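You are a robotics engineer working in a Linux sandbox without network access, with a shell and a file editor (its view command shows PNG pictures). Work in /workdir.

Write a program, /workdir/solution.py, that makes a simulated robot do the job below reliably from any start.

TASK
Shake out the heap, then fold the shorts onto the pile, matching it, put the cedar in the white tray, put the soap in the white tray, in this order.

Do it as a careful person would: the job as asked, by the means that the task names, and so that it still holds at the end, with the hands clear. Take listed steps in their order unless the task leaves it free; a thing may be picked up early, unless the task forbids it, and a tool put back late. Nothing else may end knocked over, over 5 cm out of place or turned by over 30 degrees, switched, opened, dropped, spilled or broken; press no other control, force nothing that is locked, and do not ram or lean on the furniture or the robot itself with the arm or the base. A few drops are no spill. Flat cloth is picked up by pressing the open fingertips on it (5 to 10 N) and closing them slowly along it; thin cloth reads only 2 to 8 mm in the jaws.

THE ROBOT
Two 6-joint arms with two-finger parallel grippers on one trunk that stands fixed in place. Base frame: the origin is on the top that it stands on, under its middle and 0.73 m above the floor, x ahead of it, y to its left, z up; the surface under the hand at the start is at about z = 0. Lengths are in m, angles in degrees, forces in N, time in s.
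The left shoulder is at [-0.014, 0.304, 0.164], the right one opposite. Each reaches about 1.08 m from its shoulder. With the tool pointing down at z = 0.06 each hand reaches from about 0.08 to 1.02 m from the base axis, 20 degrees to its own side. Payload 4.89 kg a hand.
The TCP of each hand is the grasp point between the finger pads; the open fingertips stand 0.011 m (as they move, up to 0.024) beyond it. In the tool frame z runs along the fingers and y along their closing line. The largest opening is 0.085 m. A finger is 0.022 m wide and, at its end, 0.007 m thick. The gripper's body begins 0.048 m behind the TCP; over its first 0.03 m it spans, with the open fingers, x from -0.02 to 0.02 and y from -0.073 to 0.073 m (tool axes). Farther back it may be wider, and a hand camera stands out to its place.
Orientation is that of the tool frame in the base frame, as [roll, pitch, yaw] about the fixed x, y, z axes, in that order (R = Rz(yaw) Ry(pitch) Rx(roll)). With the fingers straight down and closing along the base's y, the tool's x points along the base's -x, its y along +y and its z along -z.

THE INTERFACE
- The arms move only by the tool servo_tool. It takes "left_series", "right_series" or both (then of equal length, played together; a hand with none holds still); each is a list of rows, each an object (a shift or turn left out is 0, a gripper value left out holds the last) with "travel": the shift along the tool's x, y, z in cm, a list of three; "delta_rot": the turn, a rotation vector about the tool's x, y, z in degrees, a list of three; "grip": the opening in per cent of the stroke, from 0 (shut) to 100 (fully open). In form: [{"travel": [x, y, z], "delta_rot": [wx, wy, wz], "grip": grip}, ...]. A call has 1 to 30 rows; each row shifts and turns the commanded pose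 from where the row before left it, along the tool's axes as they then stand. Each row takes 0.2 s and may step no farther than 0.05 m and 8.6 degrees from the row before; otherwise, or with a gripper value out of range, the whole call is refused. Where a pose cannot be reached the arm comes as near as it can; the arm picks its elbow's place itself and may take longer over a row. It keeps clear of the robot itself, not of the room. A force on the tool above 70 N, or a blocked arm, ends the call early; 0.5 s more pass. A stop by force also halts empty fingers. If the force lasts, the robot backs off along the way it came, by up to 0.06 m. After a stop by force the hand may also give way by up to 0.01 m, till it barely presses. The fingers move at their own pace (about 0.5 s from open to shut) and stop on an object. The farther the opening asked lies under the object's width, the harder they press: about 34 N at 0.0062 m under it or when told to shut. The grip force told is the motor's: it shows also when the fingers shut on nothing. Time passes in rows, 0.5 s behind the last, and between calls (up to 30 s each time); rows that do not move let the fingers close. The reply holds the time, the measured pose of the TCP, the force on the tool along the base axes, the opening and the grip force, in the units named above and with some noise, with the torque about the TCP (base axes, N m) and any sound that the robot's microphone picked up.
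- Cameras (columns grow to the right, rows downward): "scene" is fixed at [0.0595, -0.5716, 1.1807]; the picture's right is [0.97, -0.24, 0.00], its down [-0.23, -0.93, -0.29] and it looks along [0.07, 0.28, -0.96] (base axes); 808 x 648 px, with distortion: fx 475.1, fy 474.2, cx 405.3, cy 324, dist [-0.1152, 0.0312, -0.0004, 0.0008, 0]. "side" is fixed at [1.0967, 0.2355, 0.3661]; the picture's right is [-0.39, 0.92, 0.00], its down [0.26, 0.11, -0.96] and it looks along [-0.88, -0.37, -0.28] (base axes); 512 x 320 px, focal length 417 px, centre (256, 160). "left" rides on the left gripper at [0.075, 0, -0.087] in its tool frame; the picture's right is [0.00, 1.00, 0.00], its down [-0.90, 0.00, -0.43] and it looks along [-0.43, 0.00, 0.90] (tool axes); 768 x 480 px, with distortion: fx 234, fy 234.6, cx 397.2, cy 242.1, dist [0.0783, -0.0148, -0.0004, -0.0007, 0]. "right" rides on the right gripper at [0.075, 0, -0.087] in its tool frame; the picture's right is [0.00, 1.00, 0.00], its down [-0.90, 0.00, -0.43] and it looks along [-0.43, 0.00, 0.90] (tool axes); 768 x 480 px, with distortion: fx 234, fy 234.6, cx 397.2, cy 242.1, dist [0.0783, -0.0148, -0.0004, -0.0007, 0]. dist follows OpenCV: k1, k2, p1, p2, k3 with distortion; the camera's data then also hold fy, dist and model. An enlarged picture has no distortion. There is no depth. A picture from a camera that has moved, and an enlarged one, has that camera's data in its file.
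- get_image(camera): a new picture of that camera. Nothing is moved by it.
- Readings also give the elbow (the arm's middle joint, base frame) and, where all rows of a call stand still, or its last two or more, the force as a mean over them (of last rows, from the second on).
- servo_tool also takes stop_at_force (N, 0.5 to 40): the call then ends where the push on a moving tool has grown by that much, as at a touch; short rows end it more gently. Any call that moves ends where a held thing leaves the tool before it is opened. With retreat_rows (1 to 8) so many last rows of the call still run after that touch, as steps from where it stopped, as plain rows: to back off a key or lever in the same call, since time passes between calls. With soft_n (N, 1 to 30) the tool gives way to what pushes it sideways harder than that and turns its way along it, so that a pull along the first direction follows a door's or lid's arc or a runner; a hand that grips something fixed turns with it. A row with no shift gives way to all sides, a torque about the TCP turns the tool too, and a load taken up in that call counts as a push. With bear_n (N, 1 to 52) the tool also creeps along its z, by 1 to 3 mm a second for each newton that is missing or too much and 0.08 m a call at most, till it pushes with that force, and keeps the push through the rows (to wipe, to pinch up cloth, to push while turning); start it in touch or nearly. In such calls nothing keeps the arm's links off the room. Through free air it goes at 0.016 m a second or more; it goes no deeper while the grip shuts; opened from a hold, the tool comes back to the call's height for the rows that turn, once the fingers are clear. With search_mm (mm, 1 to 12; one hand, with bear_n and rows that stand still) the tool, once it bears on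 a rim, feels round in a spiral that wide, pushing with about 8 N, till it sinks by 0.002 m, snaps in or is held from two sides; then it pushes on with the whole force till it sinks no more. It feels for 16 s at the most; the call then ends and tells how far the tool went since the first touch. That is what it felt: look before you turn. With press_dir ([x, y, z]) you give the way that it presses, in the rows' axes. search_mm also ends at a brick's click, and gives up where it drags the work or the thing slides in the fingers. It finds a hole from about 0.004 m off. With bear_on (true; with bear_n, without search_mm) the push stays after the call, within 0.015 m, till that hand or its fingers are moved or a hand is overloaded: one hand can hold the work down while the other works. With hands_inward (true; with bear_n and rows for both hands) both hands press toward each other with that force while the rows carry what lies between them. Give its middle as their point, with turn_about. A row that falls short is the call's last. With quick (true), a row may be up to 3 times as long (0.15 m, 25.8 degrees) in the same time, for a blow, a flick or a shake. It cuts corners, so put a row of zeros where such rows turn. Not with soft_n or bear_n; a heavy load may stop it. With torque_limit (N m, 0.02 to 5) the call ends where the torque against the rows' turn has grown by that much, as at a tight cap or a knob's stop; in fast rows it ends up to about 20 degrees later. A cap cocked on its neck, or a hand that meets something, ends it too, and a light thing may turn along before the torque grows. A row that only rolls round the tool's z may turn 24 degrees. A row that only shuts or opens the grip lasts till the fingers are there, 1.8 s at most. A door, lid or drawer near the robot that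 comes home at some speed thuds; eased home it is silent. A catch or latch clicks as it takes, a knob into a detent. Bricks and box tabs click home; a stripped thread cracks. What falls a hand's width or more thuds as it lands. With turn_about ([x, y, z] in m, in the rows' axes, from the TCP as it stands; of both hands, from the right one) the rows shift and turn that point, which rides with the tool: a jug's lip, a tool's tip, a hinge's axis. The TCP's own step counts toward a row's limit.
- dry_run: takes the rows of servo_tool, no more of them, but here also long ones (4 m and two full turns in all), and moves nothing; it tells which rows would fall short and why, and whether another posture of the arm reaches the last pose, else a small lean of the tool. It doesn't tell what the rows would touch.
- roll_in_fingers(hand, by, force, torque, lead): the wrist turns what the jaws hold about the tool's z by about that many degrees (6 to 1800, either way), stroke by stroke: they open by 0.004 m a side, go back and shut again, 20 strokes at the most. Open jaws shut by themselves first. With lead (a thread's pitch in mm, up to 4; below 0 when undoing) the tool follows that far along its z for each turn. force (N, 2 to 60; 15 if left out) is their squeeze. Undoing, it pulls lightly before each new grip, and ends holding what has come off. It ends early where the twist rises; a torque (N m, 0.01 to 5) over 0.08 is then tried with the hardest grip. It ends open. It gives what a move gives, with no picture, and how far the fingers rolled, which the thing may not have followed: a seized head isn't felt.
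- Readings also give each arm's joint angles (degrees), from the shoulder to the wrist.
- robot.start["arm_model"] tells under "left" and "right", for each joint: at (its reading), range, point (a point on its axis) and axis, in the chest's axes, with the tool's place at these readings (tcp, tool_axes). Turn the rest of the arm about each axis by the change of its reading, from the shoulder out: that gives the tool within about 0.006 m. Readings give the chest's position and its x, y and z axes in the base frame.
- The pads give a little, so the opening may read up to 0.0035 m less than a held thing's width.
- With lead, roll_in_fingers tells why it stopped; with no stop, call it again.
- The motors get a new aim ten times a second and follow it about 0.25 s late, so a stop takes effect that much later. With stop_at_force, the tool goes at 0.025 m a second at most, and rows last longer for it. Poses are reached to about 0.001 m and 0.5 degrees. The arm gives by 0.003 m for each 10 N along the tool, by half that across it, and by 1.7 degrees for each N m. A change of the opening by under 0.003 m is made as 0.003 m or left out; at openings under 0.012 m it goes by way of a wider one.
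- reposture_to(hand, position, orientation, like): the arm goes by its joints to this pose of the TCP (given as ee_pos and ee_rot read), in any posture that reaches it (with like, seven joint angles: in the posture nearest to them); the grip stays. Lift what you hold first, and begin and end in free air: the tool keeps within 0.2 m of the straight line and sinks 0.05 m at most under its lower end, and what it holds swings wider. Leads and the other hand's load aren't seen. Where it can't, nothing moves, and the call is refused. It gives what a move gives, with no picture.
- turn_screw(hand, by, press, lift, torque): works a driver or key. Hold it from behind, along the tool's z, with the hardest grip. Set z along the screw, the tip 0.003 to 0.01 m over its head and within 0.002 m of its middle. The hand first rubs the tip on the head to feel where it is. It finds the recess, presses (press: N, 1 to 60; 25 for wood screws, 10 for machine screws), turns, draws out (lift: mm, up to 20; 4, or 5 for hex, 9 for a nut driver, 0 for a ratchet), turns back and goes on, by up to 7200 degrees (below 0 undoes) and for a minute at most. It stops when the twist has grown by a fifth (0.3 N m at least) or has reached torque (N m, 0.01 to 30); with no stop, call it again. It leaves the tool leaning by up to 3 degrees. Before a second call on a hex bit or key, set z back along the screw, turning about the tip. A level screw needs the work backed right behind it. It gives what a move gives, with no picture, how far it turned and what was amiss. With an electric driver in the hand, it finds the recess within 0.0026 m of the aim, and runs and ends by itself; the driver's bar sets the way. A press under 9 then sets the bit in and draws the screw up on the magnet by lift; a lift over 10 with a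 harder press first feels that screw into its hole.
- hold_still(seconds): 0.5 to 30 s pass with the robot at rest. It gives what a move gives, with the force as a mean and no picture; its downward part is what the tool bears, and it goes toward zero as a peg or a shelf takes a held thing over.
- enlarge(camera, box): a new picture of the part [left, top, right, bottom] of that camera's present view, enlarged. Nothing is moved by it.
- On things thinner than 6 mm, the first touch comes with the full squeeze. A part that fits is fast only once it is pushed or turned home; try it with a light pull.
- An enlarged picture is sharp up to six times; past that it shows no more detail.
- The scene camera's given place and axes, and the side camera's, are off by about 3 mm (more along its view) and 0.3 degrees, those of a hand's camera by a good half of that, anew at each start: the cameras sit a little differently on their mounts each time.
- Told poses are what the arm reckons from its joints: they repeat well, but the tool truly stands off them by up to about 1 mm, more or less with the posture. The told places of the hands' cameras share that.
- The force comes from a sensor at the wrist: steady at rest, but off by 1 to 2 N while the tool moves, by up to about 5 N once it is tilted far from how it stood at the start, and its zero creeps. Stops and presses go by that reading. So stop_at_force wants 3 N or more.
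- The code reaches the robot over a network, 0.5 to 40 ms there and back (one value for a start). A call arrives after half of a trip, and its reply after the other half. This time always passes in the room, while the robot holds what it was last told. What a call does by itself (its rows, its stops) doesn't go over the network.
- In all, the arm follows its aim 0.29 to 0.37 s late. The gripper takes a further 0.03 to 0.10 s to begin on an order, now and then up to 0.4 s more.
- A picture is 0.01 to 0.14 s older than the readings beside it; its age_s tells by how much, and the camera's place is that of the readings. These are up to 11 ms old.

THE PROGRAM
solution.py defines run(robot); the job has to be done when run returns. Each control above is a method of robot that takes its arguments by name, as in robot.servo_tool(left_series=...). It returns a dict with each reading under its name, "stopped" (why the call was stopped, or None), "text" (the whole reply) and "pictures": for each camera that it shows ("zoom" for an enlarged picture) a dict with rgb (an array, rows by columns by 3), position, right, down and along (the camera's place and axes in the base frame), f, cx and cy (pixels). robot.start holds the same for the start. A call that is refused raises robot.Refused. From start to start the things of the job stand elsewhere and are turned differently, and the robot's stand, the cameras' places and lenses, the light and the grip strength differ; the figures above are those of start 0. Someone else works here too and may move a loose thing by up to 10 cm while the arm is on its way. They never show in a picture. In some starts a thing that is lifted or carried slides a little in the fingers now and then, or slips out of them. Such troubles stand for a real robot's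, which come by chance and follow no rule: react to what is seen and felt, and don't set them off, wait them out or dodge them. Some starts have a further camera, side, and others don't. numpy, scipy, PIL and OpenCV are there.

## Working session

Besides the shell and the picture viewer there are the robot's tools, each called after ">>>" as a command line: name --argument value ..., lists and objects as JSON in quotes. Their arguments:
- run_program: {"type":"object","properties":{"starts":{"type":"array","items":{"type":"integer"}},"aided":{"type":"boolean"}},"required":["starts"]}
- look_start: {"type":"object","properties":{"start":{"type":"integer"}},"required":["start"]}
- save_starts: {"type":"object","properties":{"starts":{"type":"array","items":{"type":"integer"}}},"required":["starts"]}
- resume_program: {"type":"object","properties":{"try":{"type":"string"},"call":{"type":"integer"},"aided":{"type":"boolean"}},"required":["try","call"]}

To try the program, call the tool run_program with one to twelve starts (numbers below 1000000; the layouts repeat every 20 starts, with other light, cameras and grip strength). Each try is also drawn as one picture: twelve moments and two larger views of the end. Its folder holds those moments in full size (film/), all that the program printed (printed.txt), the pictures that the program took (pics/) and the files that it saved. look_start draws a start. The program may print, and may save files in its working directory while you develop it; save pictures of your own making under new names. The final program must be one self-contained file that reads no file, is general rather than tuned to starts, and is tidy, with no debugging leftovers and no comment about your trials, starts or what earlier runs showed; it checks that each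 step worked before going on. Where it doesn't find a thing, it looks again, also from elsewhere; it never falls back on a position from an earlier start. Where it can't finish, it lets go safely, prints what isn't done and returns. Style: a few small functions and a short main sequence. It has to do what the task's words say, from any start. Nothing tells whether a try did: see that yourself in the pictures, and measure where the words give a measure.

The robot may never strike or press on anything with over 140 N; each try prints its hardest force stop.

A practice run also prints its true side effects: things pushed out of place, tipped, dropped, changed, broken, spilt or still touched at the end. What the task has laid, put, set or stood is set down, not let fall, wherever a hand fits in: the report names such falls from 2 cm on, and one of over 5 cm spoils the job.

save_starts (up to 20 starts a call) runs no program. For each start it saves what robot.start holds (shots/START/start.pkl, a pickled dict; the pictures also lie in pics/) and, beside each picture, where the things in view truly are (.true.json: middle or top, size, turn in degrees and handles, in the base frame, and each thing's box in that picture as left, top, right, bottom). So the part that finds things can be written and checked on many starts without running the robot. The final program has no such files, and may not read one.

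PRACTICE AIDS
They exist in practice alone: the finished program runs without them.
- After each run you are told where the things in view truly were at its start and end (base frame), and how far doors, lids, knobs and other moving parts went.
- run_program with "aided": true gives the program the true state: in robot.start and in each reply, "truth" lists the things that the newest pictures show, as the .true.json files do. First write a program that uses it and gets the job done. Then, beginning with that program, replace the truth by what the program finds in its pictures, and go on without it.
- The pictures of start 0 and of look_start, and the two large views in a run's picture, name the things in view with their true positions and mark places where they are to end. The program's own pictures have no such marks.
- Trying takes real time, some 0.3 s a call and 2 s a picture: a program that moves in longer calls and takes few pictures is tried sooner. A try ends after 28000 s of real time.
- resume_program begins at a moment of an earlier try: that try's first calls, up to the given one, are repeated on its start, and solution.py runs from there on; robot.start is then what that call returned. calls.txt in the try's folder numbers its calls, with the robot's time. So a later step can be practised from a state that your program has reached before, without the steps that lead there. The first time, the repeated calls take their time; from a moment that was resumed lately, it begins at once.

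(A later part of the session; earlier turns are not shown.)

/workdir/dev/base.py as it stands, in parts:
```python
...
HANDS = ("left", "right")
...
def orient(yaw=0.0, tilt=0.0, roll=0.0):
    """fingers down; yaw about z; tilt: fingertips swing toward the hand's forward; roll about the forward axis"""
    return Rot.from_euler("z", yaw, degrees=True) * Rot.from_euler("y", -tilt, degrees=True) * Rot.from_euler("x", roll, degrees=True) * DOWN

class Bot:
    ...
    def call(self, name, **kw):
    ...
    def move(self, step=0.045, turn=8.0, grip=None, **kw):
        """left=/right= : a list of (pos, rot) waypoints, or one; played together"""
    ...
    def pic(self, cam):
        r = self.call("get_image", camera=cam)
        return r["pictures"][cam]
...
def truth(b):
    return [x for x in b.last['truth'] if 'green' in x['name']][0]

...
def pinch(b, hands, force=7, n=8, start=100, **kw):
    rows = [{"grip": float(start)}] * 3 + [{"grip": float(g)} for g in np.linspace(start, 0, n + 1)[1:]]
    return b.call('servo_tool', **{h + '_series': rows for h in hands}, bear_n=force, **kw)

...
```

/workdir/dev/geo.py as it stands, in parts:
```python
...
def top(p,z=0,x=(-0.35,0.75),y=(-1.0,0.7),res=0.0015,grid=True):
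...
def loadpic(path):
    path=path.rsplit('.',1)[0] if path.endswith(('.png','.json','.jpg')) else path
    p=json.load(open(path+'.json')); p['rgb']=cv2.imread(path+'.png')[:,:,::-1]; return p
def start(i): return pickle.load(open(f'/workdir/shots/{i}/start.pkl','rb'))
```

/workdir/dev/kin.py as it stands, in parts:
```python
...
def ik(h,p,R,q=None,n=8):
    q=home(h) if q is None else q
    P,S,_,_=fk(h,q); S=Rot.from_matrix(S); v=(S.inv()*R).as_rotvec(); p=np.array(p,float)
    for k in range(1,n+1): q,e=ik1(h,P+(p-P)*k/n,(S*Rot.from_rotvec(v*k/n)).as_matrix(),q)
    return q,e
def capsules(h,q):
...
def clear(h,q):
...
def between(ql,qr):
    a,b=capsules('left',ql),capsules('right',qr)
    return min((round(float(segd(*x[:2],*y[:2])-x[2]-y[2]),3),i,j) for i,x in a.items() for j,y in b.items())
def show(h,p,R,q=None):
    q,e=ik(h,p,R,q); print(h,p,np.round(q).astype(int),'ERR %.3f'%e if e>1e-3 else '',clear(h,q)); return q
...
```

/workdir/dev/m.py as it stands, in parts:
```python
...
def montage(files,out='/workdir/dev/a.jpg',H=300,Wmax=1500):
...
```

```bash
cd /workdir/dev; cat > opt.py <<'E'
from kin import *
from base import *
import itertools
def cands(h,p,yaws,tilts,rolls):
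    out=[]; q0=None
    for a in itertools.product(yaws,tilts,rolls):
        q,e=ik(h,p,orient(*a),n=3)
        if e>1e-3: continue
        c=clear(h,q); c['elbow']=(abs(q[2])-20)/500; c['wrist']=(90-abs(q[4]-90)-15)/500
        k=min(c,key=c.get); out.append((c[k],a,q,k))
    return out
def best(pl,yl,pr,yr,tl=range(-40,61,10),tr=range(-50,41,10),rl=(0,),rr=(0,),n=4,cap=0.05):
    A=[a for a in cands('left',pl,np.atleast_1d(yl),tl,rl) if a[0]>0]; B=[b for b in cands('right',pr,np.atleast_1d(yr),tr,rr) if b[0]>0]
    res=[]
    for a in A:
        for b in B:
            v=between(a[2],b[2]); s=min(a[0],b[0],v[0]-0.02,cap)-1e-4*(abs(a[1][1])+abs(b[1][1])+abs(a[1][2])+abs(b[1][2]))
            res.append((round(s,3),[int(x) for x in a[1]],[int(x) for x in b[1]],round(a[0],3),a[3],round(b[0],3),b[3],v))
    print(pl,pr)
    for r in sorted(res,reverse=True)[:n]: print('   ',r)
E
python - <<'E'
from opt import *
best([0.19,-0.225,0.035],(-55,-75),[0.33,-0.41,0.035],-55,tl=(-15,0,15,30),tr=(-40,-25,-10,0,15))
best([0.215,-0.20,0.035],(-60,-80),[0.325,-0.405,0.035],-62,tl=(-15,0,15,30),tr=(-40,-25,-10,0,15))
best([0.39,-0.29,0.38],-55,[0.51,-0.44,0.25],-55,tl=(0,15,30,45),tr=(-35,-20))
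best([0.61,-0.27,0.52],-75,[0.61,-0.446,0.372],-90,tl=(35,45,55,65),tr=(-35,-20))
best([0.52,-0.3,0.027],(35,),[0.345,-0.405,0.027],(35,),tl=(-30,-15,0,15),tr=(-15,0,15))
E
```

```text
[0.19, -0.225, 0.035] [0.33, -0.41, 0.035]
    (-0.008, [-75, 30, 0], [-55, -40, 0], 0.013, 'board', 0.072, 'table', (0.019, 'w3', 'sh'))
    (-0.011, [-75, 30, 0], [-55, -25, 0], 0.013, 'board', 0.081, 'fore', (0.015, 'w3', 'sh'))
    (-0.013, [-75, 30, 0], [-55, -10, 0], 0.013, 'board', 0.075, 'self', (0.011, 'w3', 'sh'))
    (-0.014, [-75, 30, 0], [-55, 15, 0], 0.013, 'board', 0.006, 'self', (0.011, 'w3', 'sh'))
[0.215, -0.2, 0.035] [0.325, -0.405, 0.035]
    (0.01, [-80, 30, 0], [-62, 0, 0], 0.013, 'board', 0.043, 'self', (0.04, 'fing', 'sh'))
    (0.009, [-80, 30, 0], [-62, -10, 0], 0.013, 'board', 0.067, 'self', (0.043, 'fing', 'sh'))
    (0.007, [-60, 30, 0], [-62, -25, 0], 0.013, 'board', 0.08, 'fore', (0.035, 'fing', 'sh'))
    (0.007, [-80, 30, 0], [-62, -25, 0], 0.013, 'board', 0.08, 'fore', (0.048, 'w3', 'sh'))
[0.39, -0.29, 0.38] [0.51, -0.44, 0.25]
    (0.046, [-55, 15, 0], [-55, -20, 0], np.float64(0.057), 'elbow', 0.08, 'fore', (0.102, 'w2', 'elbow'))
    (0.045, [-55, 30, 0], [-55, -20, 0], 0.082, 'fore', 0.08, 'fore', (0.102, 'w2', 'elbow'))
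    (0.045, [-55, 15, 0], [-55, -35, 0], np.float64(0.057), 'elbow', 0.078, 'fore', (0.075, 'w2', 'elbow'))
    (0.044, [-55, 45, 0], [-55, -20, 0], 0.082, 'fore', 0.08, 'fore', (0.106, 'w2', 'elbow'))
[0.61, -0.27, 0.52] [0.61, -0.446, 0.372]
    (0.043, [-75, 55, 0], [-90, -20, 0], np.float64(0.051), 'elbow', 0.077, 'fore', (0.151, 'fing', 'cam'))
    (0.042, [-75, 65, 0], [-90, -20, 0], 0.069, 'board', 0.077, 'fore', (0.153, 'fing', 'cam'))
    (0.041, [-75, 55, 0], [-90, -35, 0], np.float64(0.051), 'elbow', 0.074, 'fore', (0.177, 'fing', 'cam'))
    (0.04, [-75, 65, 0], [-90, -35, 0], 0.069, 'board', 0.074, 'fore', (0.18, 'fing', 'cam'))
[0.52, -0.3, 0.027] [0.345, -0.405, 0.027]
    (0.049, [35, -15, 0], [35, 0, 0], np.float64(0.053), 'elbow', 0.054, 'self', (0.094, 'cam', 'w3'))
    (0.047, [35, 0, 0], [35, 0, 0], np.float64(0.053), 'elbow', 0.054, 'self', (0.067, 'cam', 'w3'))
    (0.047, [35, -30, 0], [35, 0, 0], np.float64(0.051), 'elbow', 0.054, 'self', (0.125, 'cam', 'w3'))
    (0.045, [35, -30, 0], [35, -15, 0], np.float64(0.051), 'elbow', 0.079, 'fore', (0.088, 'cam', 'w3'))
```

```bash
cd /workdir; cat > solution.py <<'E'
import sys; sys.path.insert(0,'/workdir/dev')
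from base import *

def run(robot):
    b = Bot(robot)
    b.move(left=[([0.29,-0.36,0.13],orient(-20,-20)),([0.39,-0.28,0.33],orient(-55,20)),([0.48,-0.25,0.52],orient(-75,50))],
           right=[([0.505,-0.44,0.1],orient(-5,-42)),([0.51,-0.44,0.22],orient(-55,-30)),([0.48,-0.426,0.372],orient(-90,-30))], step=0.035)
    b.pic('side')
    L=orient(-75,55); R=orient(-90,-30)
    b.move(left=[([0.61,-0.27,0.52],L),([0.61,-0.27,0.2],orient(-75,35))], right=[([0.61,-0.446,0.372],R),([0.61,-0.446,0.052],R)], step=0.035)
    b.pic('side')
    l=[];r=[]
    for s in np.linspace(0,1,7)[1:]:
        f=np.radians(90)*min(1,s*1.3); p=np.array([0.61-0.285*s,-0.446+0.041*s,0.035])
        r.append((p,orient(-90+28*np.sin(f),-25))); l.append((p+[-0.11*np.sin(f),0.183+0.02*s,0.13*np.cos(f)+0.008],orient(-75,35-8*s)))
    b.move(left=l,right=r,step=0.028)
    b.pic('side')
    b.move(left=(None,None), right=(None,None), grip=45)
    b.move(left=[([0.22,-0.15,0.12],None),([0.35,0.1,0.3],orient(-45,0))], right=[([0.37,-0.45,0.1],None),([0.48,-0.33,0.25],orient(0,-20))], grip=100)
    b.pic('right'); b.pic('side')
E
python dev/dry.py 16:4
```

```text
WARN 1 {'between': (0.013, 'w2', 'upper', 3)}
sim time 14.9
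```

```bash
cd /workdir; sed -i 's/\[(\[0.29,-0.36,0.13\],orient(-20,-20))/[([0.29,-0.38,0.10],orient(-5,-30)),([0.34,-0.33,0.21],orient(-30,-10))/; s/right=\[(\[0.505,-0.44,0.1\],orient(-5,-42))/right=[([0.515,-0.41,0.07],orient(0,-40)),([0.53,-0.43,0.14],orient(-25,-40))/' solution.py; python dev/dry.py 16:4
```

```text
WARN 1 {'between': (0.019, 'w2', 'elbow', 7)}
sim time 15.3
```

```bash
cd /workdir; sed -i 's/(\[0.34,-0.33,0.21\],orient(-30,-10)),(\[0.39,-0.28,0.33\],orient(-55,20))/([0.36,-0.31,0.19],orient(-30,-12)),([0.43,-0.27,0.32],orient(-55,20))/; s/(\[0.53,-0.43,0.14\],orient(-25,-40)),(\[0.51,-0.44,0.22\]/([0.54,-0.43,0.13],orient(-25,-40)),([0.53,-0.44,0.22]/' solution.py; python dev/dry.py 16:4
```

```text
sim time 15.3
```

>>> resume_program --try "016_start0" --call 61 --aided true

```text
start 0: the program ran to its end; ended at 140 s after 10 calls; force stops 0; side effects: none; picture: runs/017_start0/film.png
truly, at the start (base frame, m): green shorts middle [0.299, -0.319, 0.033], its own corners (two of the hem, then the upper outer ends) [[0.253, -0.309, 0.001], [0.262, -0.438, 0.001], [0.367, -0.437, 0.006], [0.392, -0.289, 0.002]], the middle of its top edge [0.319, -0.395, 0.001], 18% lying open; cedar middle [0.481, -0.028, 0.02], turned 100.0 degrees; cedar dish top [0.467, 0.186, 0.012], turned 94.0 degrees; soap middle [0.476, 0.052, 0.018], turned 85.0 degrees; white tray middle [0.467, 0.186, 0.017], turned 94.0 degrees; linen board middle [0.317, 0.082, 0.004], turned 94.0 degrees; folded orange shorts middle [0.264, 0.082, 0.032], turned 95.0 degrees; folded orange shorts middle [0.283, 0.082, 0.016], turned 92.0 degrees
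truly, at the end (base frame, m): green shorts middle [0.417, -0.326, 0.003], its own corners (two of the hem, then the upper outer ends) [[0.589, -0.468, -0.082], [0.561, -0.433, -0.094], [0.344, -0.108, 0.002], [0.374, -0.148, 0.046]], the middle of its top edge [0.204, -0.185, 0.015], 43% lying open; cedar middle [0.481, -0.029, 0.02], turned 100.0 degrees; cedar dish top [0.467, 0.188, 0.012], turned 94.0 degrees; soap middle [0.476, 0.051, 0.018], turned 85.0 degrees; folded orange shorts middle [0.271, 0.07, 0.032], turned 91.0 degrees; folded orange shorts middle [0.29, 0.074, 0.016], turned 88.0 degrees; linen board middle [0.317, 0.081, 0.004], turned 94.0 degrees; white tray middle [0.467, 0.188, 0.017], turned 94.0 degrees
```

```bash
cd /workdir; cat runs/017_start0/log.txt | cut -c1-200; python dev/m.py 17 90 -h 300
```

```text
#1 servo_tool t=128.3 rt=73.2  
   l [ 0.478 -0.25   0.516] F [-2.2, 1.6, -1.2] w 0.0065 24.2 J [ 40  19  66 129  64 -24]
   r [ 0.478 -0.428  0.368] F [0.1, 2.1, -0.8] w 0.0037 33.6 J [-35 -10  96  68  65  51]
   T [[0.507 -0.438 0.006] [0.454 -0.438 0.014] [0.491 -0.184 0.349] [0.53 -0.249 0.325]] n [0.481 -0.241 0.487] open 0.13 top 0.508
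#2 get_image t=None rt=2.6  side
#3 servo_tool t=131.8 rt=43.0  
   l [ 0.61  -0.271  0.199] F [-2.0, 2.1, -0.5] w 0.0061 24.3 J [ 37  43  66 138  69 -33]
   r [ 0.61  -0.447  0.052] F [-0.1, 1.8, -0.9] w 0.0037 33.7 J [-29  23 109 117  64  58]
   T [[0.644 -0.464 -0.308] [0.576 -0.447 -0.306] [0.626 -0.196 0.028] [0.664 -0.266 0.006]] n [0.611 -0.256 0.172] open 0.13 top 0.186
#4 get_image t=None rt=1.4  side
#5 servo_tool t=136.2 rt=53.7  
   l [ 0.215 -0.204  0.042] F [-0.7, 1.2, 0.7] w 0.0065 23.7 J [ 62  29 117 172  84 -12]
   r [ 0.325 -0.405  0.036] F [2.0, 0.8, -0.5] w 0.0037 33.9 J [-38  -8 146 114  80  22]
   T [[0.591 -0.469 -0.079] [0.562 -0.434 -0.093] [0.344 -0.108 0.002] [0.374 -0.148 0.046]] n [0.214 -0.185 0.018] open 0.42 top 0.046
#6 get_image t=None rt=2.6  side
#7 servo_tool t=137.4 rt=17.1  
   l [ 0.215 -0.204  0.042] F [-1.1, 1.5, 0.5] w 0.0384 0.1 J [ 62  29 117 172  84 -12]
   r [ 0.325 -0.405  0.036] F [0.8, 1.0, -1.1] w 0.0388 0.1 J [-38  -8 146 114  80  22]
   T [[0.59 -0.468 -0.082] [0.563 -0.433 -0.094] [0.344 -0.108 0.002] [0.374 -0.148 0.046]] n [0.204 -0.185 0.015] open 0.43 top 0.046
#8 servo_tool t=140.3 rt=19.0  
   l [0.35  0.1   0.299] F [-0.8, 0.4, -1.4] w 0.0847 0.0 J [ 30 -11 107  96  90 -16]
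   r [ 0.479 -0.33   0.251] F [0.0, -1.3, -1.8] w 0.0853 0.0 J [ -5   2 100  82  92  -5]
   T [[0.589 -0.468 -0.082] [0.561 -0.433 -0.094] [0.344 -0.108 0.002] [0.374 -0.148 0.046]] n [0.204 -0.185 0.015] open 0.43 top 0.046
#9 get_image t=None rt=2.2  right
#10 get_image t=None rt=0.6  side
```

View /workdir/dev/a.jpg

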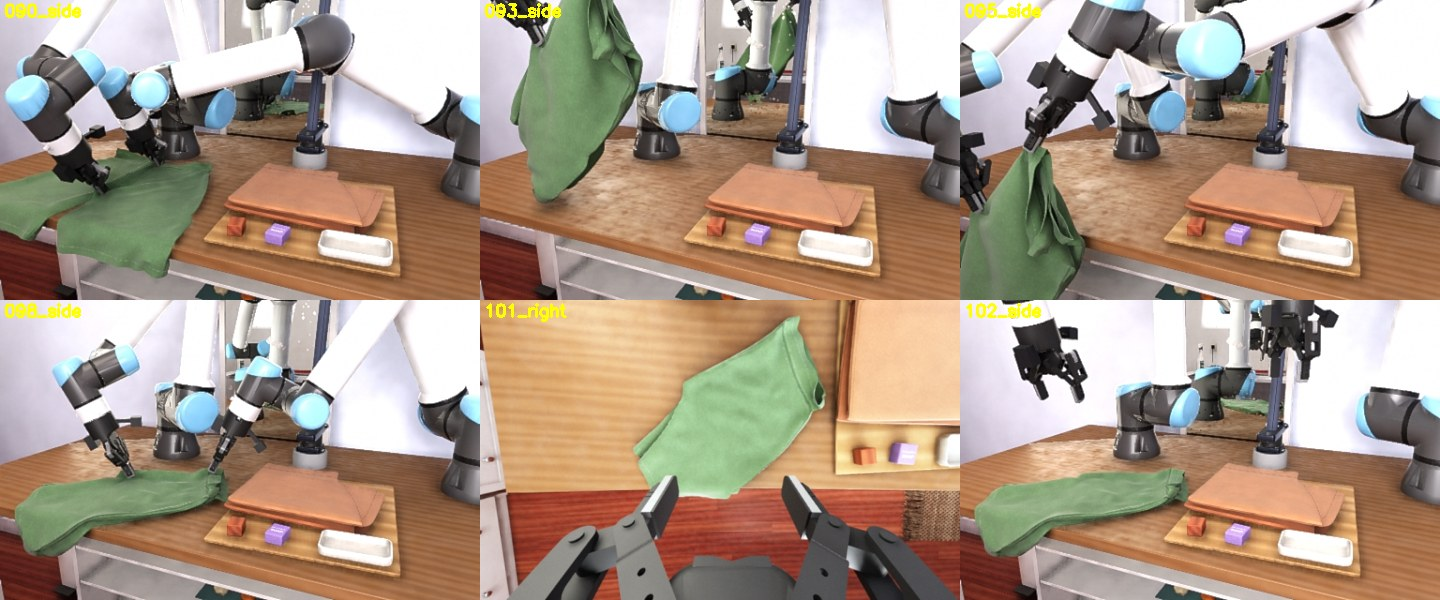

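```bash
cd /workdir/dev; python - <<'E'
from geo import *
p=loadpic('../runs/017_start0/pics/101_right')
a=top(p,0.008,(0.05,0.7),(-0.7,0.1),0.001)
b=top(p,0.035,(0.05,0.7),(-0.2,0.3),0.001)
cv2.imwrite('a.jpg',np.hstack([a,b]))
E
```

```text
(no output)
```

View /workdir/dev/a.jpg

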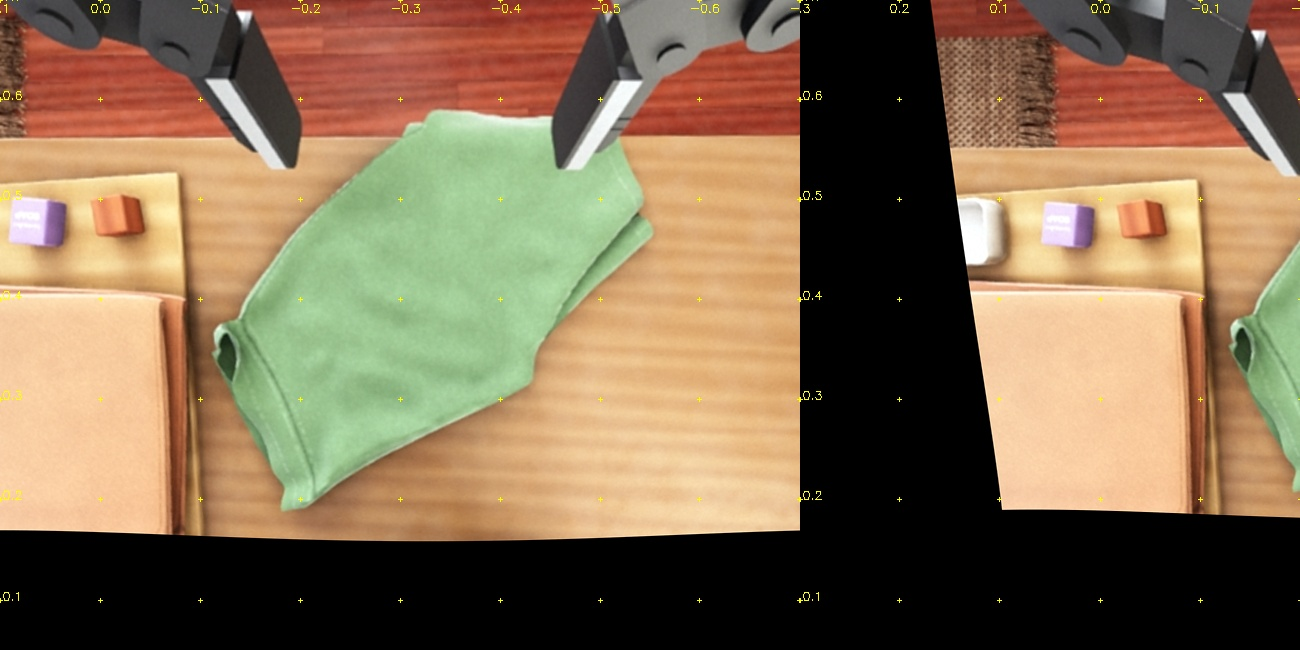

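```bash
cd /workdir; cat > solution.py <<'E'
import sys; sys.path.insert(0,'/workdir/dev')
from base import *

def run(robot):
    b = Bot(robot)
    L=orient(27,-15); R=orient(27,0)
    b.move(right=[([0.341,-0.412,0.08],R),([0.341,-0.412,0.032],R)], grip=75)
    b.move(left=[([0.53,-0.15,0.15],L),([0.523,-0.32,0.08],L),([0.523,-0.32,0.032],L)], grip=75)
    pinch(b,HANDS,start=75,n=3)
    b.pic('side')
    def at(x,y,z,yaw,roll=0,w=0.204):
        v=np.array([np.cos(np.radians(yaw)),np.sin(np.radians(yaw)),0])
        return (np.array([x,y,z])+v*w,orient(yaw,-15,roll)),(np.array([x,y,z]),orient(yaw,0,roll))
    def go(*ws,**kw): 
        w=[at(*a) for a in ws]; b.move(left=[a[0] for a in w],right=[a[1] for a in w],**kw)
    go((0.345,-0.39,0.2,30),(0.35,-0.33,0.32,45),(0.33,-0.2,0.33,75),(0.25,-0.07,0.33,91,20),step=0.04)
    b.pic('side')
    go((0.135,-0.055,0.31,91,30),step=0.025)
    b.call('hold_still',seconds=0.6); b.pic('side')
    go((0.205,-0.054,0.22,91,30),(0.30,-0.052,0.145,91,30),(0.385,-0.05,0.078,91,30),step=0.025)
    b.pic('side')
    b.move(left=(None,None), right=(None,None), grip=45)
    go((0.42,-0.05,0.14,91,30),step=0.03)
    b.move(left=([0.45,0.4,0.3],orient(45,0)), right=[([0.44,-0.05,0.25],orient(45,0)),([0.36,0.05,0.28],orient(0,-25))], grip=100)
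    b.pic('right'); b.pic('side')
    print(truth(b))
E
python dev/dry.py 17:8; cd dev; python -c "
from base import *
print(orient(91,0,30).apply([0,0,1]))"
```

```text
WARN 5 {'right wall': (0.012, 7)}
WARN 7 {'left wall': (-0.033, 4)}
WARN 10 {'left wall': (-0.01, 1)}
{'name': 'green', 'own_corners': [[0.589, -0.468, -0.082], [0.561, -0.433, -0.094], [0.344, -0.108, 0.002], [0.374, -0.148, 0.046]], 'neck': [0.204, -0.185, 0.015], 'lies_open': 0, 'top_z': 0}
sim time 22.5
[-0.49992385 -0.0087262  -0.8660254 ]
```

```bash
cd /workdir/dev; python - <<'E'
from opt import *
q=show('left',[0.135,0.15,0.31],orient(91,-15,30),ik('left',[0.33,0,0.33],orient(75,-15))[0])
for k,v in capsules('left',q).items(): print(k,np.round(v[0],2),np.round(v[1],2))
for y in (-0.055,0.05):
  for x,z in((0.135,0.31),(0.385,0.078)):
    best([x,y+0.204,z],(90,),[x,y,z],(90,),tl=(-15,0,15,30),tr=(-15,0,15),rl=(15,30,45),rr=(15,30,45),n=5)
E
```

```text
left [0.135, 0.15, 0.31] [ 20 -32 118  61  67 102]  {'wall': -0.031, 'table': 0.102, 'self': 0.181, 'fore': 0.076, 'mast': 0.172, 'board': 0.309}
base [0.06 0.42 0.  ] [0.06 0.42 0.16]
sh [0.06 0.42 0.16] [0.   0.26 0.16]
upper [0.01 0.29 0.16] [-0.2   0.37  0.52]
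elbow [-0.15  0.5   0.52] [-0.21  0.35  0.52]
fore [-0.15  0.49  0.52] [0.21 0.36 0.55]
w1 [0.22 0.38 0.55] [0.18 0.26 0.55]
w2 [0.15 0.25 0.56] [0.26 0.21 0.51]
w3 [0.27 0.21 0.53] [0.18 0.17 0.39]
fing [0.2  0.16 0.34] [0.13 0.17 0.38]
cam [0.18 0.1  0.41] [0.19 0.1  0.42]
[0.135, 0.149, 0.31] [0.135, -0.055, 0.31]
    (0.043, [90, 0, 45], [90, 0, 30], 0.053, 'wall', 0.06, 'wall', (0.07, 'cam', 'w3'))
    (0.04, [90, 0, 45], [90, 15, 45], 0.053, 'wall', 0.073, 'fore', (0.085, 'cam', 'w3'))
    (0.038, [90, 15, 45], [90, 15, 45], 0.079, 'fore', 0.073, 'fore', (0.07, 'cam', 'w3'))
    (0.038, [90, 0, 45], [90, 0, 45], 0.053, 'wall', 0.075, 'fore', (0.067, 'cam', 'w3'))
    (0.032, [90, 15, 30], [90, 15, 45], 0.042, 'wall', 0.073, 'fore', (0.066, 'cam', 'w3'))
[0.385, 0.149, 0.078] [0.385, -0.055, 0.078]
    (0.045, [90, 0, 30], [90, 0, 15], 0.069, 'board', 0.081, 'fore', (0.07, 'cam', 'w3'))
    (0.045, [90, 0, 15], [90, 15, 15], 0.081, 'fore', 0.077, 'fore', (0.092, 'cam', 'w3'))
    (0.045, [90, 0, 15], [90, 0, 30], 0.081, 'fore', 0.079, 'fore', (0.07, 'cam', 'w3'))
    (0.045, [90, -15, 15], [90, 0, 15], 0.078, 'fore', 0.081, 'fore', (0.093, 'cam', 'w3'))
    (0.044, [90, 0, 45], [90, 0, 15], 0.064, 'board', 0.081, 'fore', (0.077, 'cam', 'w3'))
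[0.135, 0.254, 0.31] [0.135, 0.05, 0.31]
    (0.04, [90, 30, 45], [90, 15, 15], 0.056, 'wall', 0.062, 'wall', (0.072, 'cam', 'fing'))
    (0.034, [90, 30, 45], [90, 15, 30], 0.056, 'wall', 0.073, 'fore', (0.066, 'cam', 'fing'))
    (0.032, [90, 30, 45], [90, 0, 15], 0.056, 'wall', 0.079, 'fore', (0.061, 'cam', 'fing'))
    (0.028, [90, 30, 45], [90, 15, 45], 0.056, 'wall', 0.071, 'fore', (0.062, 'cam', 'fing'))
    (0.025, [90, 15, 45], [90, 0, 15], 0.032, 'wall', 0.079, 'fore', (0.068, 'cam', 'w3'))
[0.385, 0.254, 0.078] [0.385, 0.05, 0.078]
    (0.045, [90, 0, 30], [90, 0, 15], 0.069, 'board', 0.081, 'fore', (0.07, 'cam', 'w3'))
    (0.045, [90, 0, 15], [90, 15, 15], 0.082, 'fore', 0.077, 'fore', (0.092, 'cam', 'w3'))
    (0.045, [90, 0, 15], [90, 0, 30], 0.082, 'fore', 0.078, 'fore', (0.07, 'cam', 'w3'))
    (0.045, [90, -15, 15], [90, 0, 15], 0.079, 'fore', 0.081, 'fore', (0.093, 'cam', 'w3'))
    (0.044, [90, 0, 45], [90, 0, 15], 0.064, 'board', 0.081, 'fore', (0.077, 'cam', 'w3'))
```

```bash
cd /workdir; python - <<'E'
s=open('solution.py').read()
s=s.replace("orient(yaw,-15,roll)","orient(yaw,-15 if yaw<60 else 5,roll)").replace("(0.25,-0.07,0.33,91,20)","(0.25,-0.07,0.33,91,30)").replace("(0.135,-0.055,0.31,91,30)","(0.135,-0.055,0.31,91,45)").replace("(0.205,-0.054,0.22,91,30),(0.30,-0.052,0.145,91,30)","(0.205,-0.054,0.22,91,40),(0.30,-0.052,0.145,91,35)").replace("(0.35,-0.33,0.32,45),(0.33,-0.2,0.33,75)","(0.37,-0.33,0.32,45),(0.36,-0.2,0.33,75,10)")
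open('solution.py','w').write(s)
E
python dev/dry.py 17:8
```

```text
WARN 5 {'right wall': (0.019, 5)}
{'name': 'green', 'own_corners': [[0.589, -0.468, -0.082], [0.561, -0.433, -0.094], [0.344, -0.108, 0.002], [0.374, -0.148, 0.046]], 'neck': [0.204, -0.185, 0.015], 'lies_open': 0, 'top_z': 0}
sim time 22.5
```

>>> resume_program --try "017_start0" --call 71 --aided true

```text
start 0: the program ran to its end; ended at 170 s after 16 calls; force stops 0; side effects: none; picture: runs/018_start0/film.png
truly, at the start (base frame, m): green shorts middle [0.299, -0.319, 0.033], its own corners (two of the hem, then the upper outer ends) [[0.253, -0.309, 0.001], [0.262, -0.438, 0.001], [0.367, -0.437, 0.006], [0.392, -0.289, 0.002]], the middle of its top edge [0.319, -0.395, 0.001], 18% lying open; cedar middle [0.481, -0.028, 0.02], turned 100.0 degrees; cedar dish top [0.467, 0.186, 0.012], turned 94.0 degrees; soap middle [0.476, 0.052, 0.018], turned 85.0 degrees; white tray middle [0.467, 0.186, 0.017], turned 94.0 degrees; linen board middle [0.317, 0.082, 0.004], turned 94.0 degrees; folded orange shorts middle [0.264, 0.082, 0.032], turned 95.0 degrees; folded orange shorts middle [0.283, 0.082, 0.016], turned 92.0 degrees
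truly, at the end (base frame, m): green shorts middle [0.269, 0.059, 0.049], its own corners (two of the hem, then the upper outer ends) [[0.204, 0.215, 0.04], [0.198, 0.216, 0.059], [0.114, 0.092, 0.021], [0.147, 0.115, 0.08]], the middle of its top edge [0.115, -0.059, 0.051], 31% lying open; cedar middle [0.481, -0.029, 0.02], turned 100.0 degrees; cedar dish top [0.467, 0.188, 0.012], turned 94.0 degrees; soap middle [0.476, 0.051, 0.018], turned 85.0 degrees; folded orange shorts middle [0.271, 0.07, 0.032], turned 91.0 degrees; folded orange shorts middle [0.29, 0.074, 0.016], turned 88.0 degrees; linen board middle [0.317, 0.081, 0.004], turned 94.0 degrees; white tray middle [0.467, 0.188, 0.017], turned 94.0 degrees
WARN 5 {'right wall': (0.019, 5)}
{'name': 'green shorts', 'centre': [0.269, 0.059, 0.049], 'corners': [[0.394, 0.195, 0.067], [0.193, 0.216, 0.073], [0.111, -0.071, 0.046], [0.392, -0.07, 0.051]], 'top_z': 0.08, 'own_corners': [[0.204, 0.215, 0.04], [0.198, 0.216, 0.059], [0.114, 0.092, 0.021], [0.147, 0.115, 0.08]], 'lies_open': 0.31, 'neck': [0.115, -0.059, 0.051]}
```

```bash
cd /workdir; cat runs/018_start0/log.txt | cut -c1-200; python dev/m.py 18 103 -h 300
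```

```text
#1 servo_tool t=142.6 rt=6.7  
   r [ 0.341 -0.412  0.032] F [-0.2, 0.2, 0.5] w 0.0643 0.1 J [-27 -14 154 140  90 -54]
   T [[0.59 -0.468 -0.082] [0.562 -0.433 -0.094] [0.344 -0.108 0.002] [0.374 -0.148 0.046]] n [0.204 -0.185 0.015] open 0.43 top 0.046
#2 servo_tool t=146.7 rt=40.1  
   l [ 0.524 -0.321  0.032] F [-0.7, 2.4, -0.2] w 0.0639 0.0 J [45 65 35 95 76 72]
   T [[0.59 -0.468 -0.082] [0.562 -0.433 -0.094] [0.344 -0.108 0.002] [0.374 -0.148 0.046]] n [0.204 -0.185 0.015] open 0.43 top 0.046
#3 servo_tool t=150.6 rt=72.2  
   l [ 0.523 -0.321  0.033] F [-1.8, 2.2, 10.8] w 0.0092 31.7 J [45 65 36 96 76 72]
   r [ 0.342 -0.413  0.03 ] F [1.0, 0.5, 8.5] w 0.0071 30.5 J [-27 -13 155 142  90 -54]
   T [[0.596 -0.453 -0.07] [0.565 -0.427 -0.089] [0.354 -0.117 0.002] [0.385 -0.161 0.047]] n [0.215 -0.193 0.016] open 0.4 top 0.047
#4 get_image t=None rt=3.2  side
   WARN {'right wall': (0.019, 5)}
#5 servo_tool t=155.5 rt=69.6  
   l [0.248 0.133 0.326] F [-0.4, -3.7, -0.6] w 0.0068 23.9 J [ 26  -9  99  61  80 116]
   r [ 0.251 -0.067  0.327] F [-0.3, 3.9, -4.1] w 0.0061 27.6 J [ 32  -4  95  65  75 -62]
   T [[0.242 0.194 0.133] [0.219 0.198 0.135] [0.223 0.079 0.045] [0.167 0.098 0.101]] n [0.179 -0.066 0.059] open 0.1 top 0.331
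#6 get_image t=None rt=1.4  side
#7 servo_tool t=157.4 rt=20.2  
   l [0.132 0.149 0.311] F [-0.1, -9.8, -0.8] w 0.0068 23.7 J [ 28 -16 109  51  73 115]
   r [ 0.135 -0.054  0.312] F [-0.4, 9.3, -5.4] w 0.0061 26.9 J [ 39  -6 102  58  64 -62]
   T [[0.128 0.205 0.12] [0.106 0.208 0.121] [0.107 0.092 0.035] [0.049 0.116 0.092]] n [0.054 -0.051 0.051] open 0.1 top 0.319
#8 hold_still t=158.5 rt=8.3  
   l [0.132 0.149 0.311] F [0.2, -9.1, -0.6] w 0.0068 23.7 J [ 28 -16 110  51  73 114]
   r [ 0.135 -0.054  0.311] F [-0.5, 9.4, -5.4] w 0.0061 27.5 J [ 39  -6 102  58  64 -62]
   T [[0.126 0.206 0.119] [0.102 0.208 0.121] [0.125 0.093 0.036] [0.064 0.113 0.088]] n [0.078 -0.05 0.047] open 0.08 top 0.319
#9 get_image t=None rt=2.5  side
#10 servo_tool t=162.2 rt=46.2  
   l [0.38  0.153 0.078] F [-1.5, -11.0, 0.8] w 0.0068 25.2 J [ 18  15 112  97  85 109]
   r [ 0.384 -0.05   0.078] F [-2.2, 12.2, -2.7] w 0.0061 27.4 J [ 26  22 104  97  77 -68]
   T [[0.204 0.216 0.041] [0.199 0.216 0.061] [0.113 0.092 0.022] [0.149 0.113 0.082]] n [0.116 -0.058 0.052] open 0.3 top 0.084
#11 get_image t=None rt=1.4  side
#12 servo_tool t=164.8 rt=28.9  
   l [0.379 0.153 0.08 ] F [-0.8, 1.8, -0.9] w 0.0388 0.1 J [ 18  15 112  97  84 109]
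   r [ 0.382 -0.048  0.078] F [-0.3, -1.5, -2.9] w 0.0381 0.2 J [ 26  22 104  97  77 -68]
   T [[0.204 0.215 0.04] [0.198 0.216 0.059] [0.114 0.092 0.021] [0.147 0.115 0.08]] n [0.115 -0.059 0.051] open 0.31 top 0.08
#13 servo_tool t=166.0 rt=10.7  
   l [0.418 0.155 0.139] F [-0.6, 2.3, -0.9] w 0.0388 0.1 J [ 17  14 103  87  87 107]
   r [ 0.422 -0.056  0.14 ] F [-0.2, -1.2, -2.6] w 0.0381 0.1 J [ 25  20  95  88  80 -68]
   T [[0.204 0.215 0.04] [0.198 0.216 0.059] [0.114 0.092 0.021] [0.147 0.115 0.08]] n [0.115 -0.059 0.051] open 0.31 top 0.08
#14 servo_tool t=169.6 rt=4.8  
   l [0.449 0.4   0.3  ] F [-0.6, 0.2, -0.9] w 0.0853 0.1 J [-17 -17 111  94  90  28]
   r [0.36  0.049 0.28 ] F [0.1, -1.6, -2.0] w 0.0853 0.1 J [37 16 79 75 75 34]
   T [[0.204 0.215 0.04] [0.198 0.216 0.059] [0.114 0.092 0.021] [0.147 0.115 0.08]] n [0.115 -0.059 0.051] open 0.31 top 0.08
#15 get_image t=None rt=2.9  right
#16 get_image t=None rt=0.7  side
```

View /workdir/dev/a.jpg

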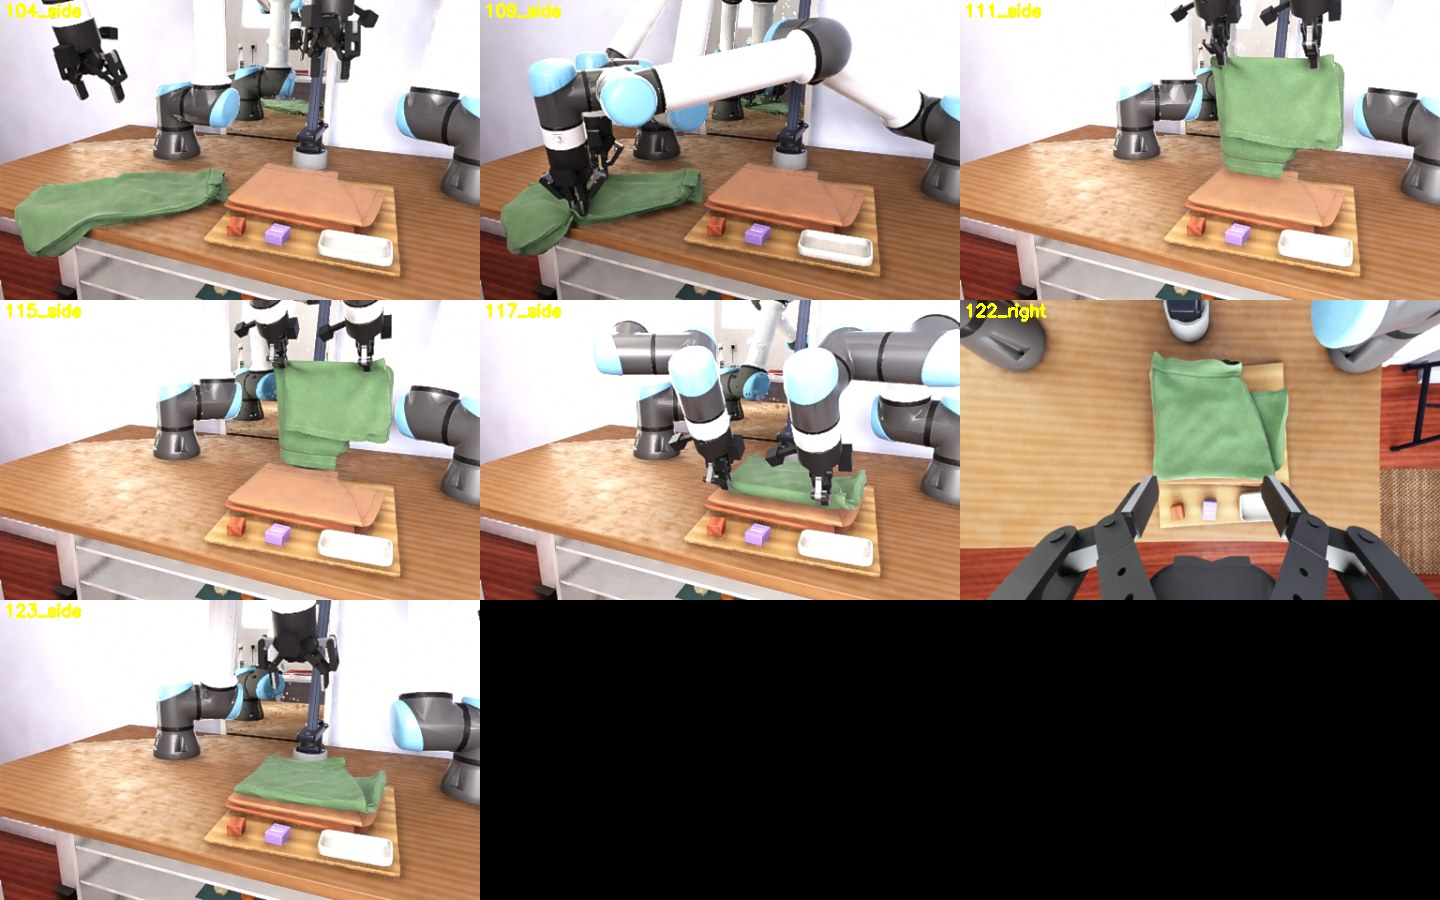

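```bash
cd /workdir/dev; python - <<'E'
from geo import *
p=loadpic('../runs/018_start0/pics/122_right')
X=(0.05,0.5);Y=(-0.15,0.3);res=0.0006
a=top(p,0.055,X,Y,res)
def px(x,y): return (int((Y[1]-y)/res),int((X[1]-x)/res))
c=np.array([0.271,0.07]);t=np.radians(91);u=np.array([np.cos(t),np.sin(t)]);v=np.array([-u[1],u[0]])
cv2.polylines(a,[np.array([px(*(c+u*0.1585*i+v*0.139*j)) for i,j in((1,1),(1,-1),(-1,-1),(-1,1))])],True,(0,0,255))
s=cv2.imread('../runs/018_start0/pics/123_side.png')[110:260,150:400]
s=cv2.resize(s,(750,450),interpolation=cv2.INTER_CUBIC)
cv2.imwrite('a.jpg',np.hstack([a,np.pad(s,((0,a.shape[0]-450),(0,0),(0,0)))]))
E
```

```text
(no output)
```

View /workdir/dev/a.jpg

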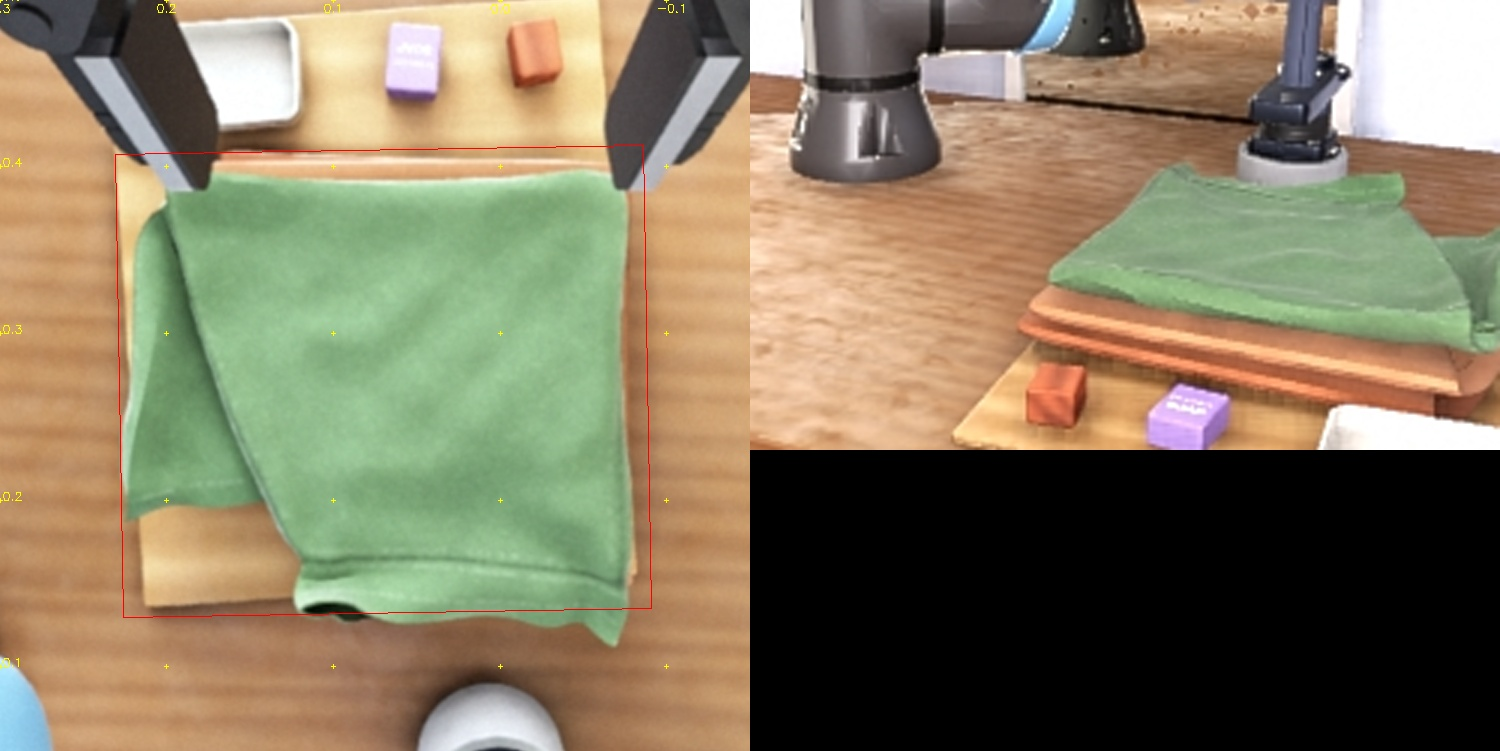

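View /workdir/runs/018_start0/film.png

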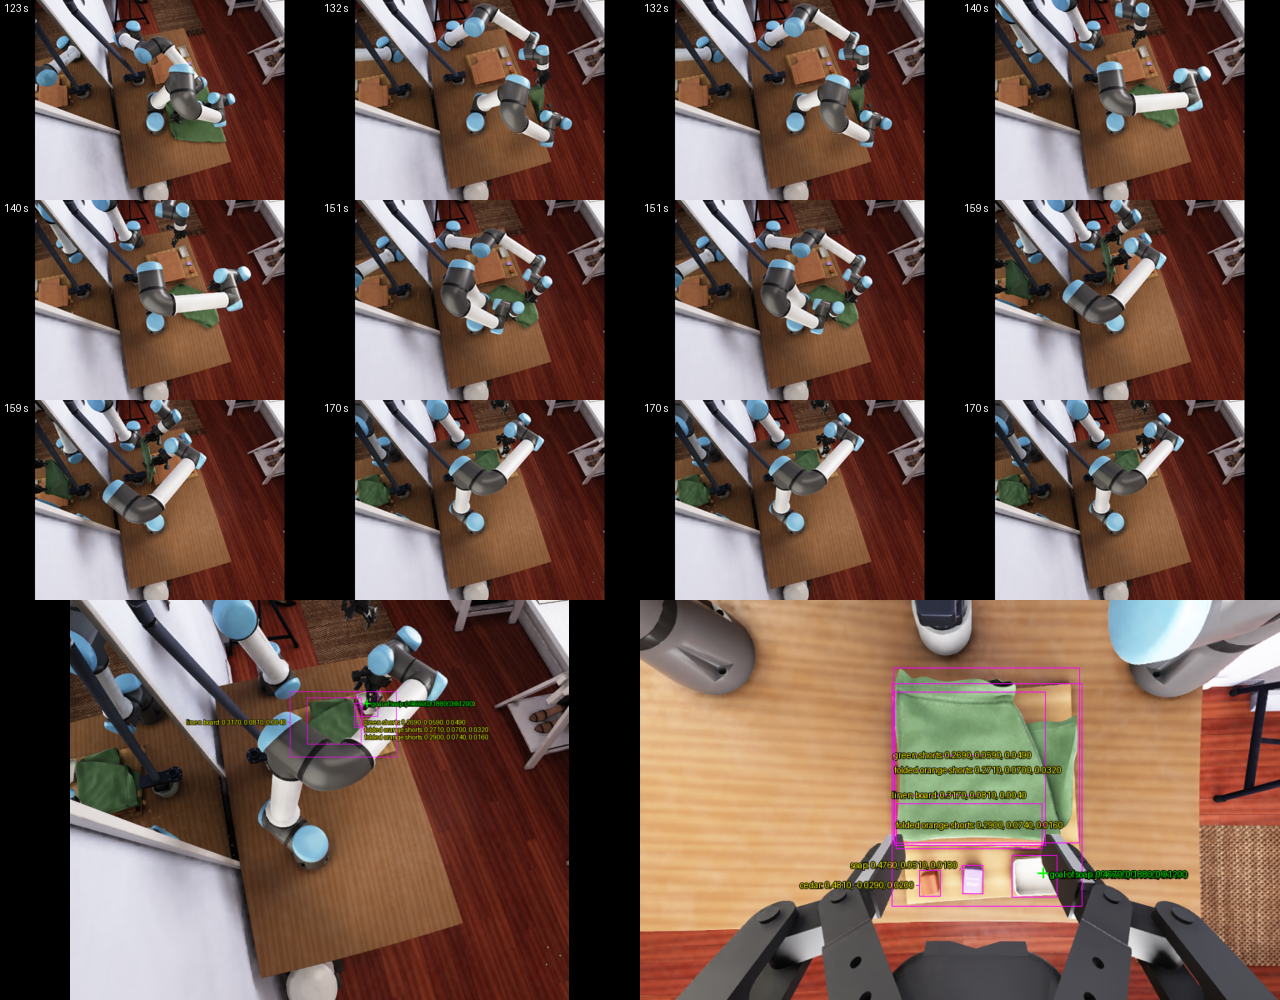

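```bash
cd /workdir/dev; python - <<'E'
from geo import *
import m
ims=[]
for i in range(20):
    s=start(i); ims.append(np.ascontiguousarray(s['pictures']['right']['rgb'][:,:,::-1]))
    print(i,s['left_ee_pos'],s['right_ee_pos'],list(s['pictures']))
m.montage(ims,H=180)
E
```

```text
0 [0.4748, -0.005, 0.2901] [0.4528, -0.5019, 0.2762] ['scene', 'right', 'left', 'side']
1 [0.5517, -0.0999, 0.2633] [0.5482, -0.5642, 0.3304] ['scene', 'right', 'left', 'side']
2 [0.5581, -0.0574, 0.3074] [0.4679, -0.5167, 0.3133] ['scene', 'right', 'left', 'side']
3 [0.4747, -0.0055, 0.2921] [0.476, -0.6064, 0.3249] ['scene', 'right', 'left', 'side']
4 [0.3869, -0.0295, 0.3703] [0.3714, -0.4767, 0.349] ['scene', 'right', 'left', 'side']
5 [0.561, -0.0027, 0.3083] [0.3943, -0.4521, 0.3109] ['scene', 'right', 'left', 'side']
6 [0.4667, -0.0869, 0.2736] [0.4228, -0.4804, 0.3448] ['scene', 'right', 'left', 'side']
7 [0.5602, -0.0259, 0.3059] [0.3861, -0.5607, 0.3225] ['scene', 'right', 'left', 'side']
8 [0.4727, -0.0496, 0.2812] [0.3926, -0.4557, 0.2709] ['scene', 'right', 'left', 'side']
9 [0.5609, -0.0163, 0.3031] [0.4101, -0.4985, 0.3148] ['scene', 'right', 'left', 'side']
10 [0.3862, -0.0399, 0.3371] [0.4098, -0.4603, 0.3128] ['scene', 'right', 'left', 'side']
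11 [0.4725, -0.0479, 0.287] [0.5375, -0.5548, 0.3357] ['scene', 'right', 'left', 'side']
12 [0.4717, -0.0557, 0.2718] [0.5081, -0.5233, 0.2716] ['scene', 'right', 'left', 'side']
13 [0.5611, -0.007, 0.3142] [0.4028, -0.5017, 0.3649] ['scene', 'right', 'left', 'side']
14 [0.3843, -0.0577, 0.3276] [0.414, -0.469, 0.2939] ['scene', 'right', 'left', 'side']
15 [0.3843, -0.0561, 0.2999] [0.5261, -0.6148, 0.3092] ['scene', 'right', 'left', 'side']
16 [0.4725, -0.0478, 0.2843] [0.372, -0.5351, 0.326] ['scene', 'right', 'left', 'side']
17 [0.4668, -0.0882, 0.3367] [0.4605, -0.5538, 0.2732] ['scene', 'right', 'left', 'side']
18 [0.3854, -0.05, 0.3502] [0.3805, -0.5137, 0.335] ['scene', 'right', 'left', 'side']
19 [0.3847, -0.0531, 0.3712] [0.5275, -0.5687, 0.2926] ['scene', 'right', 'left', 'side']
```

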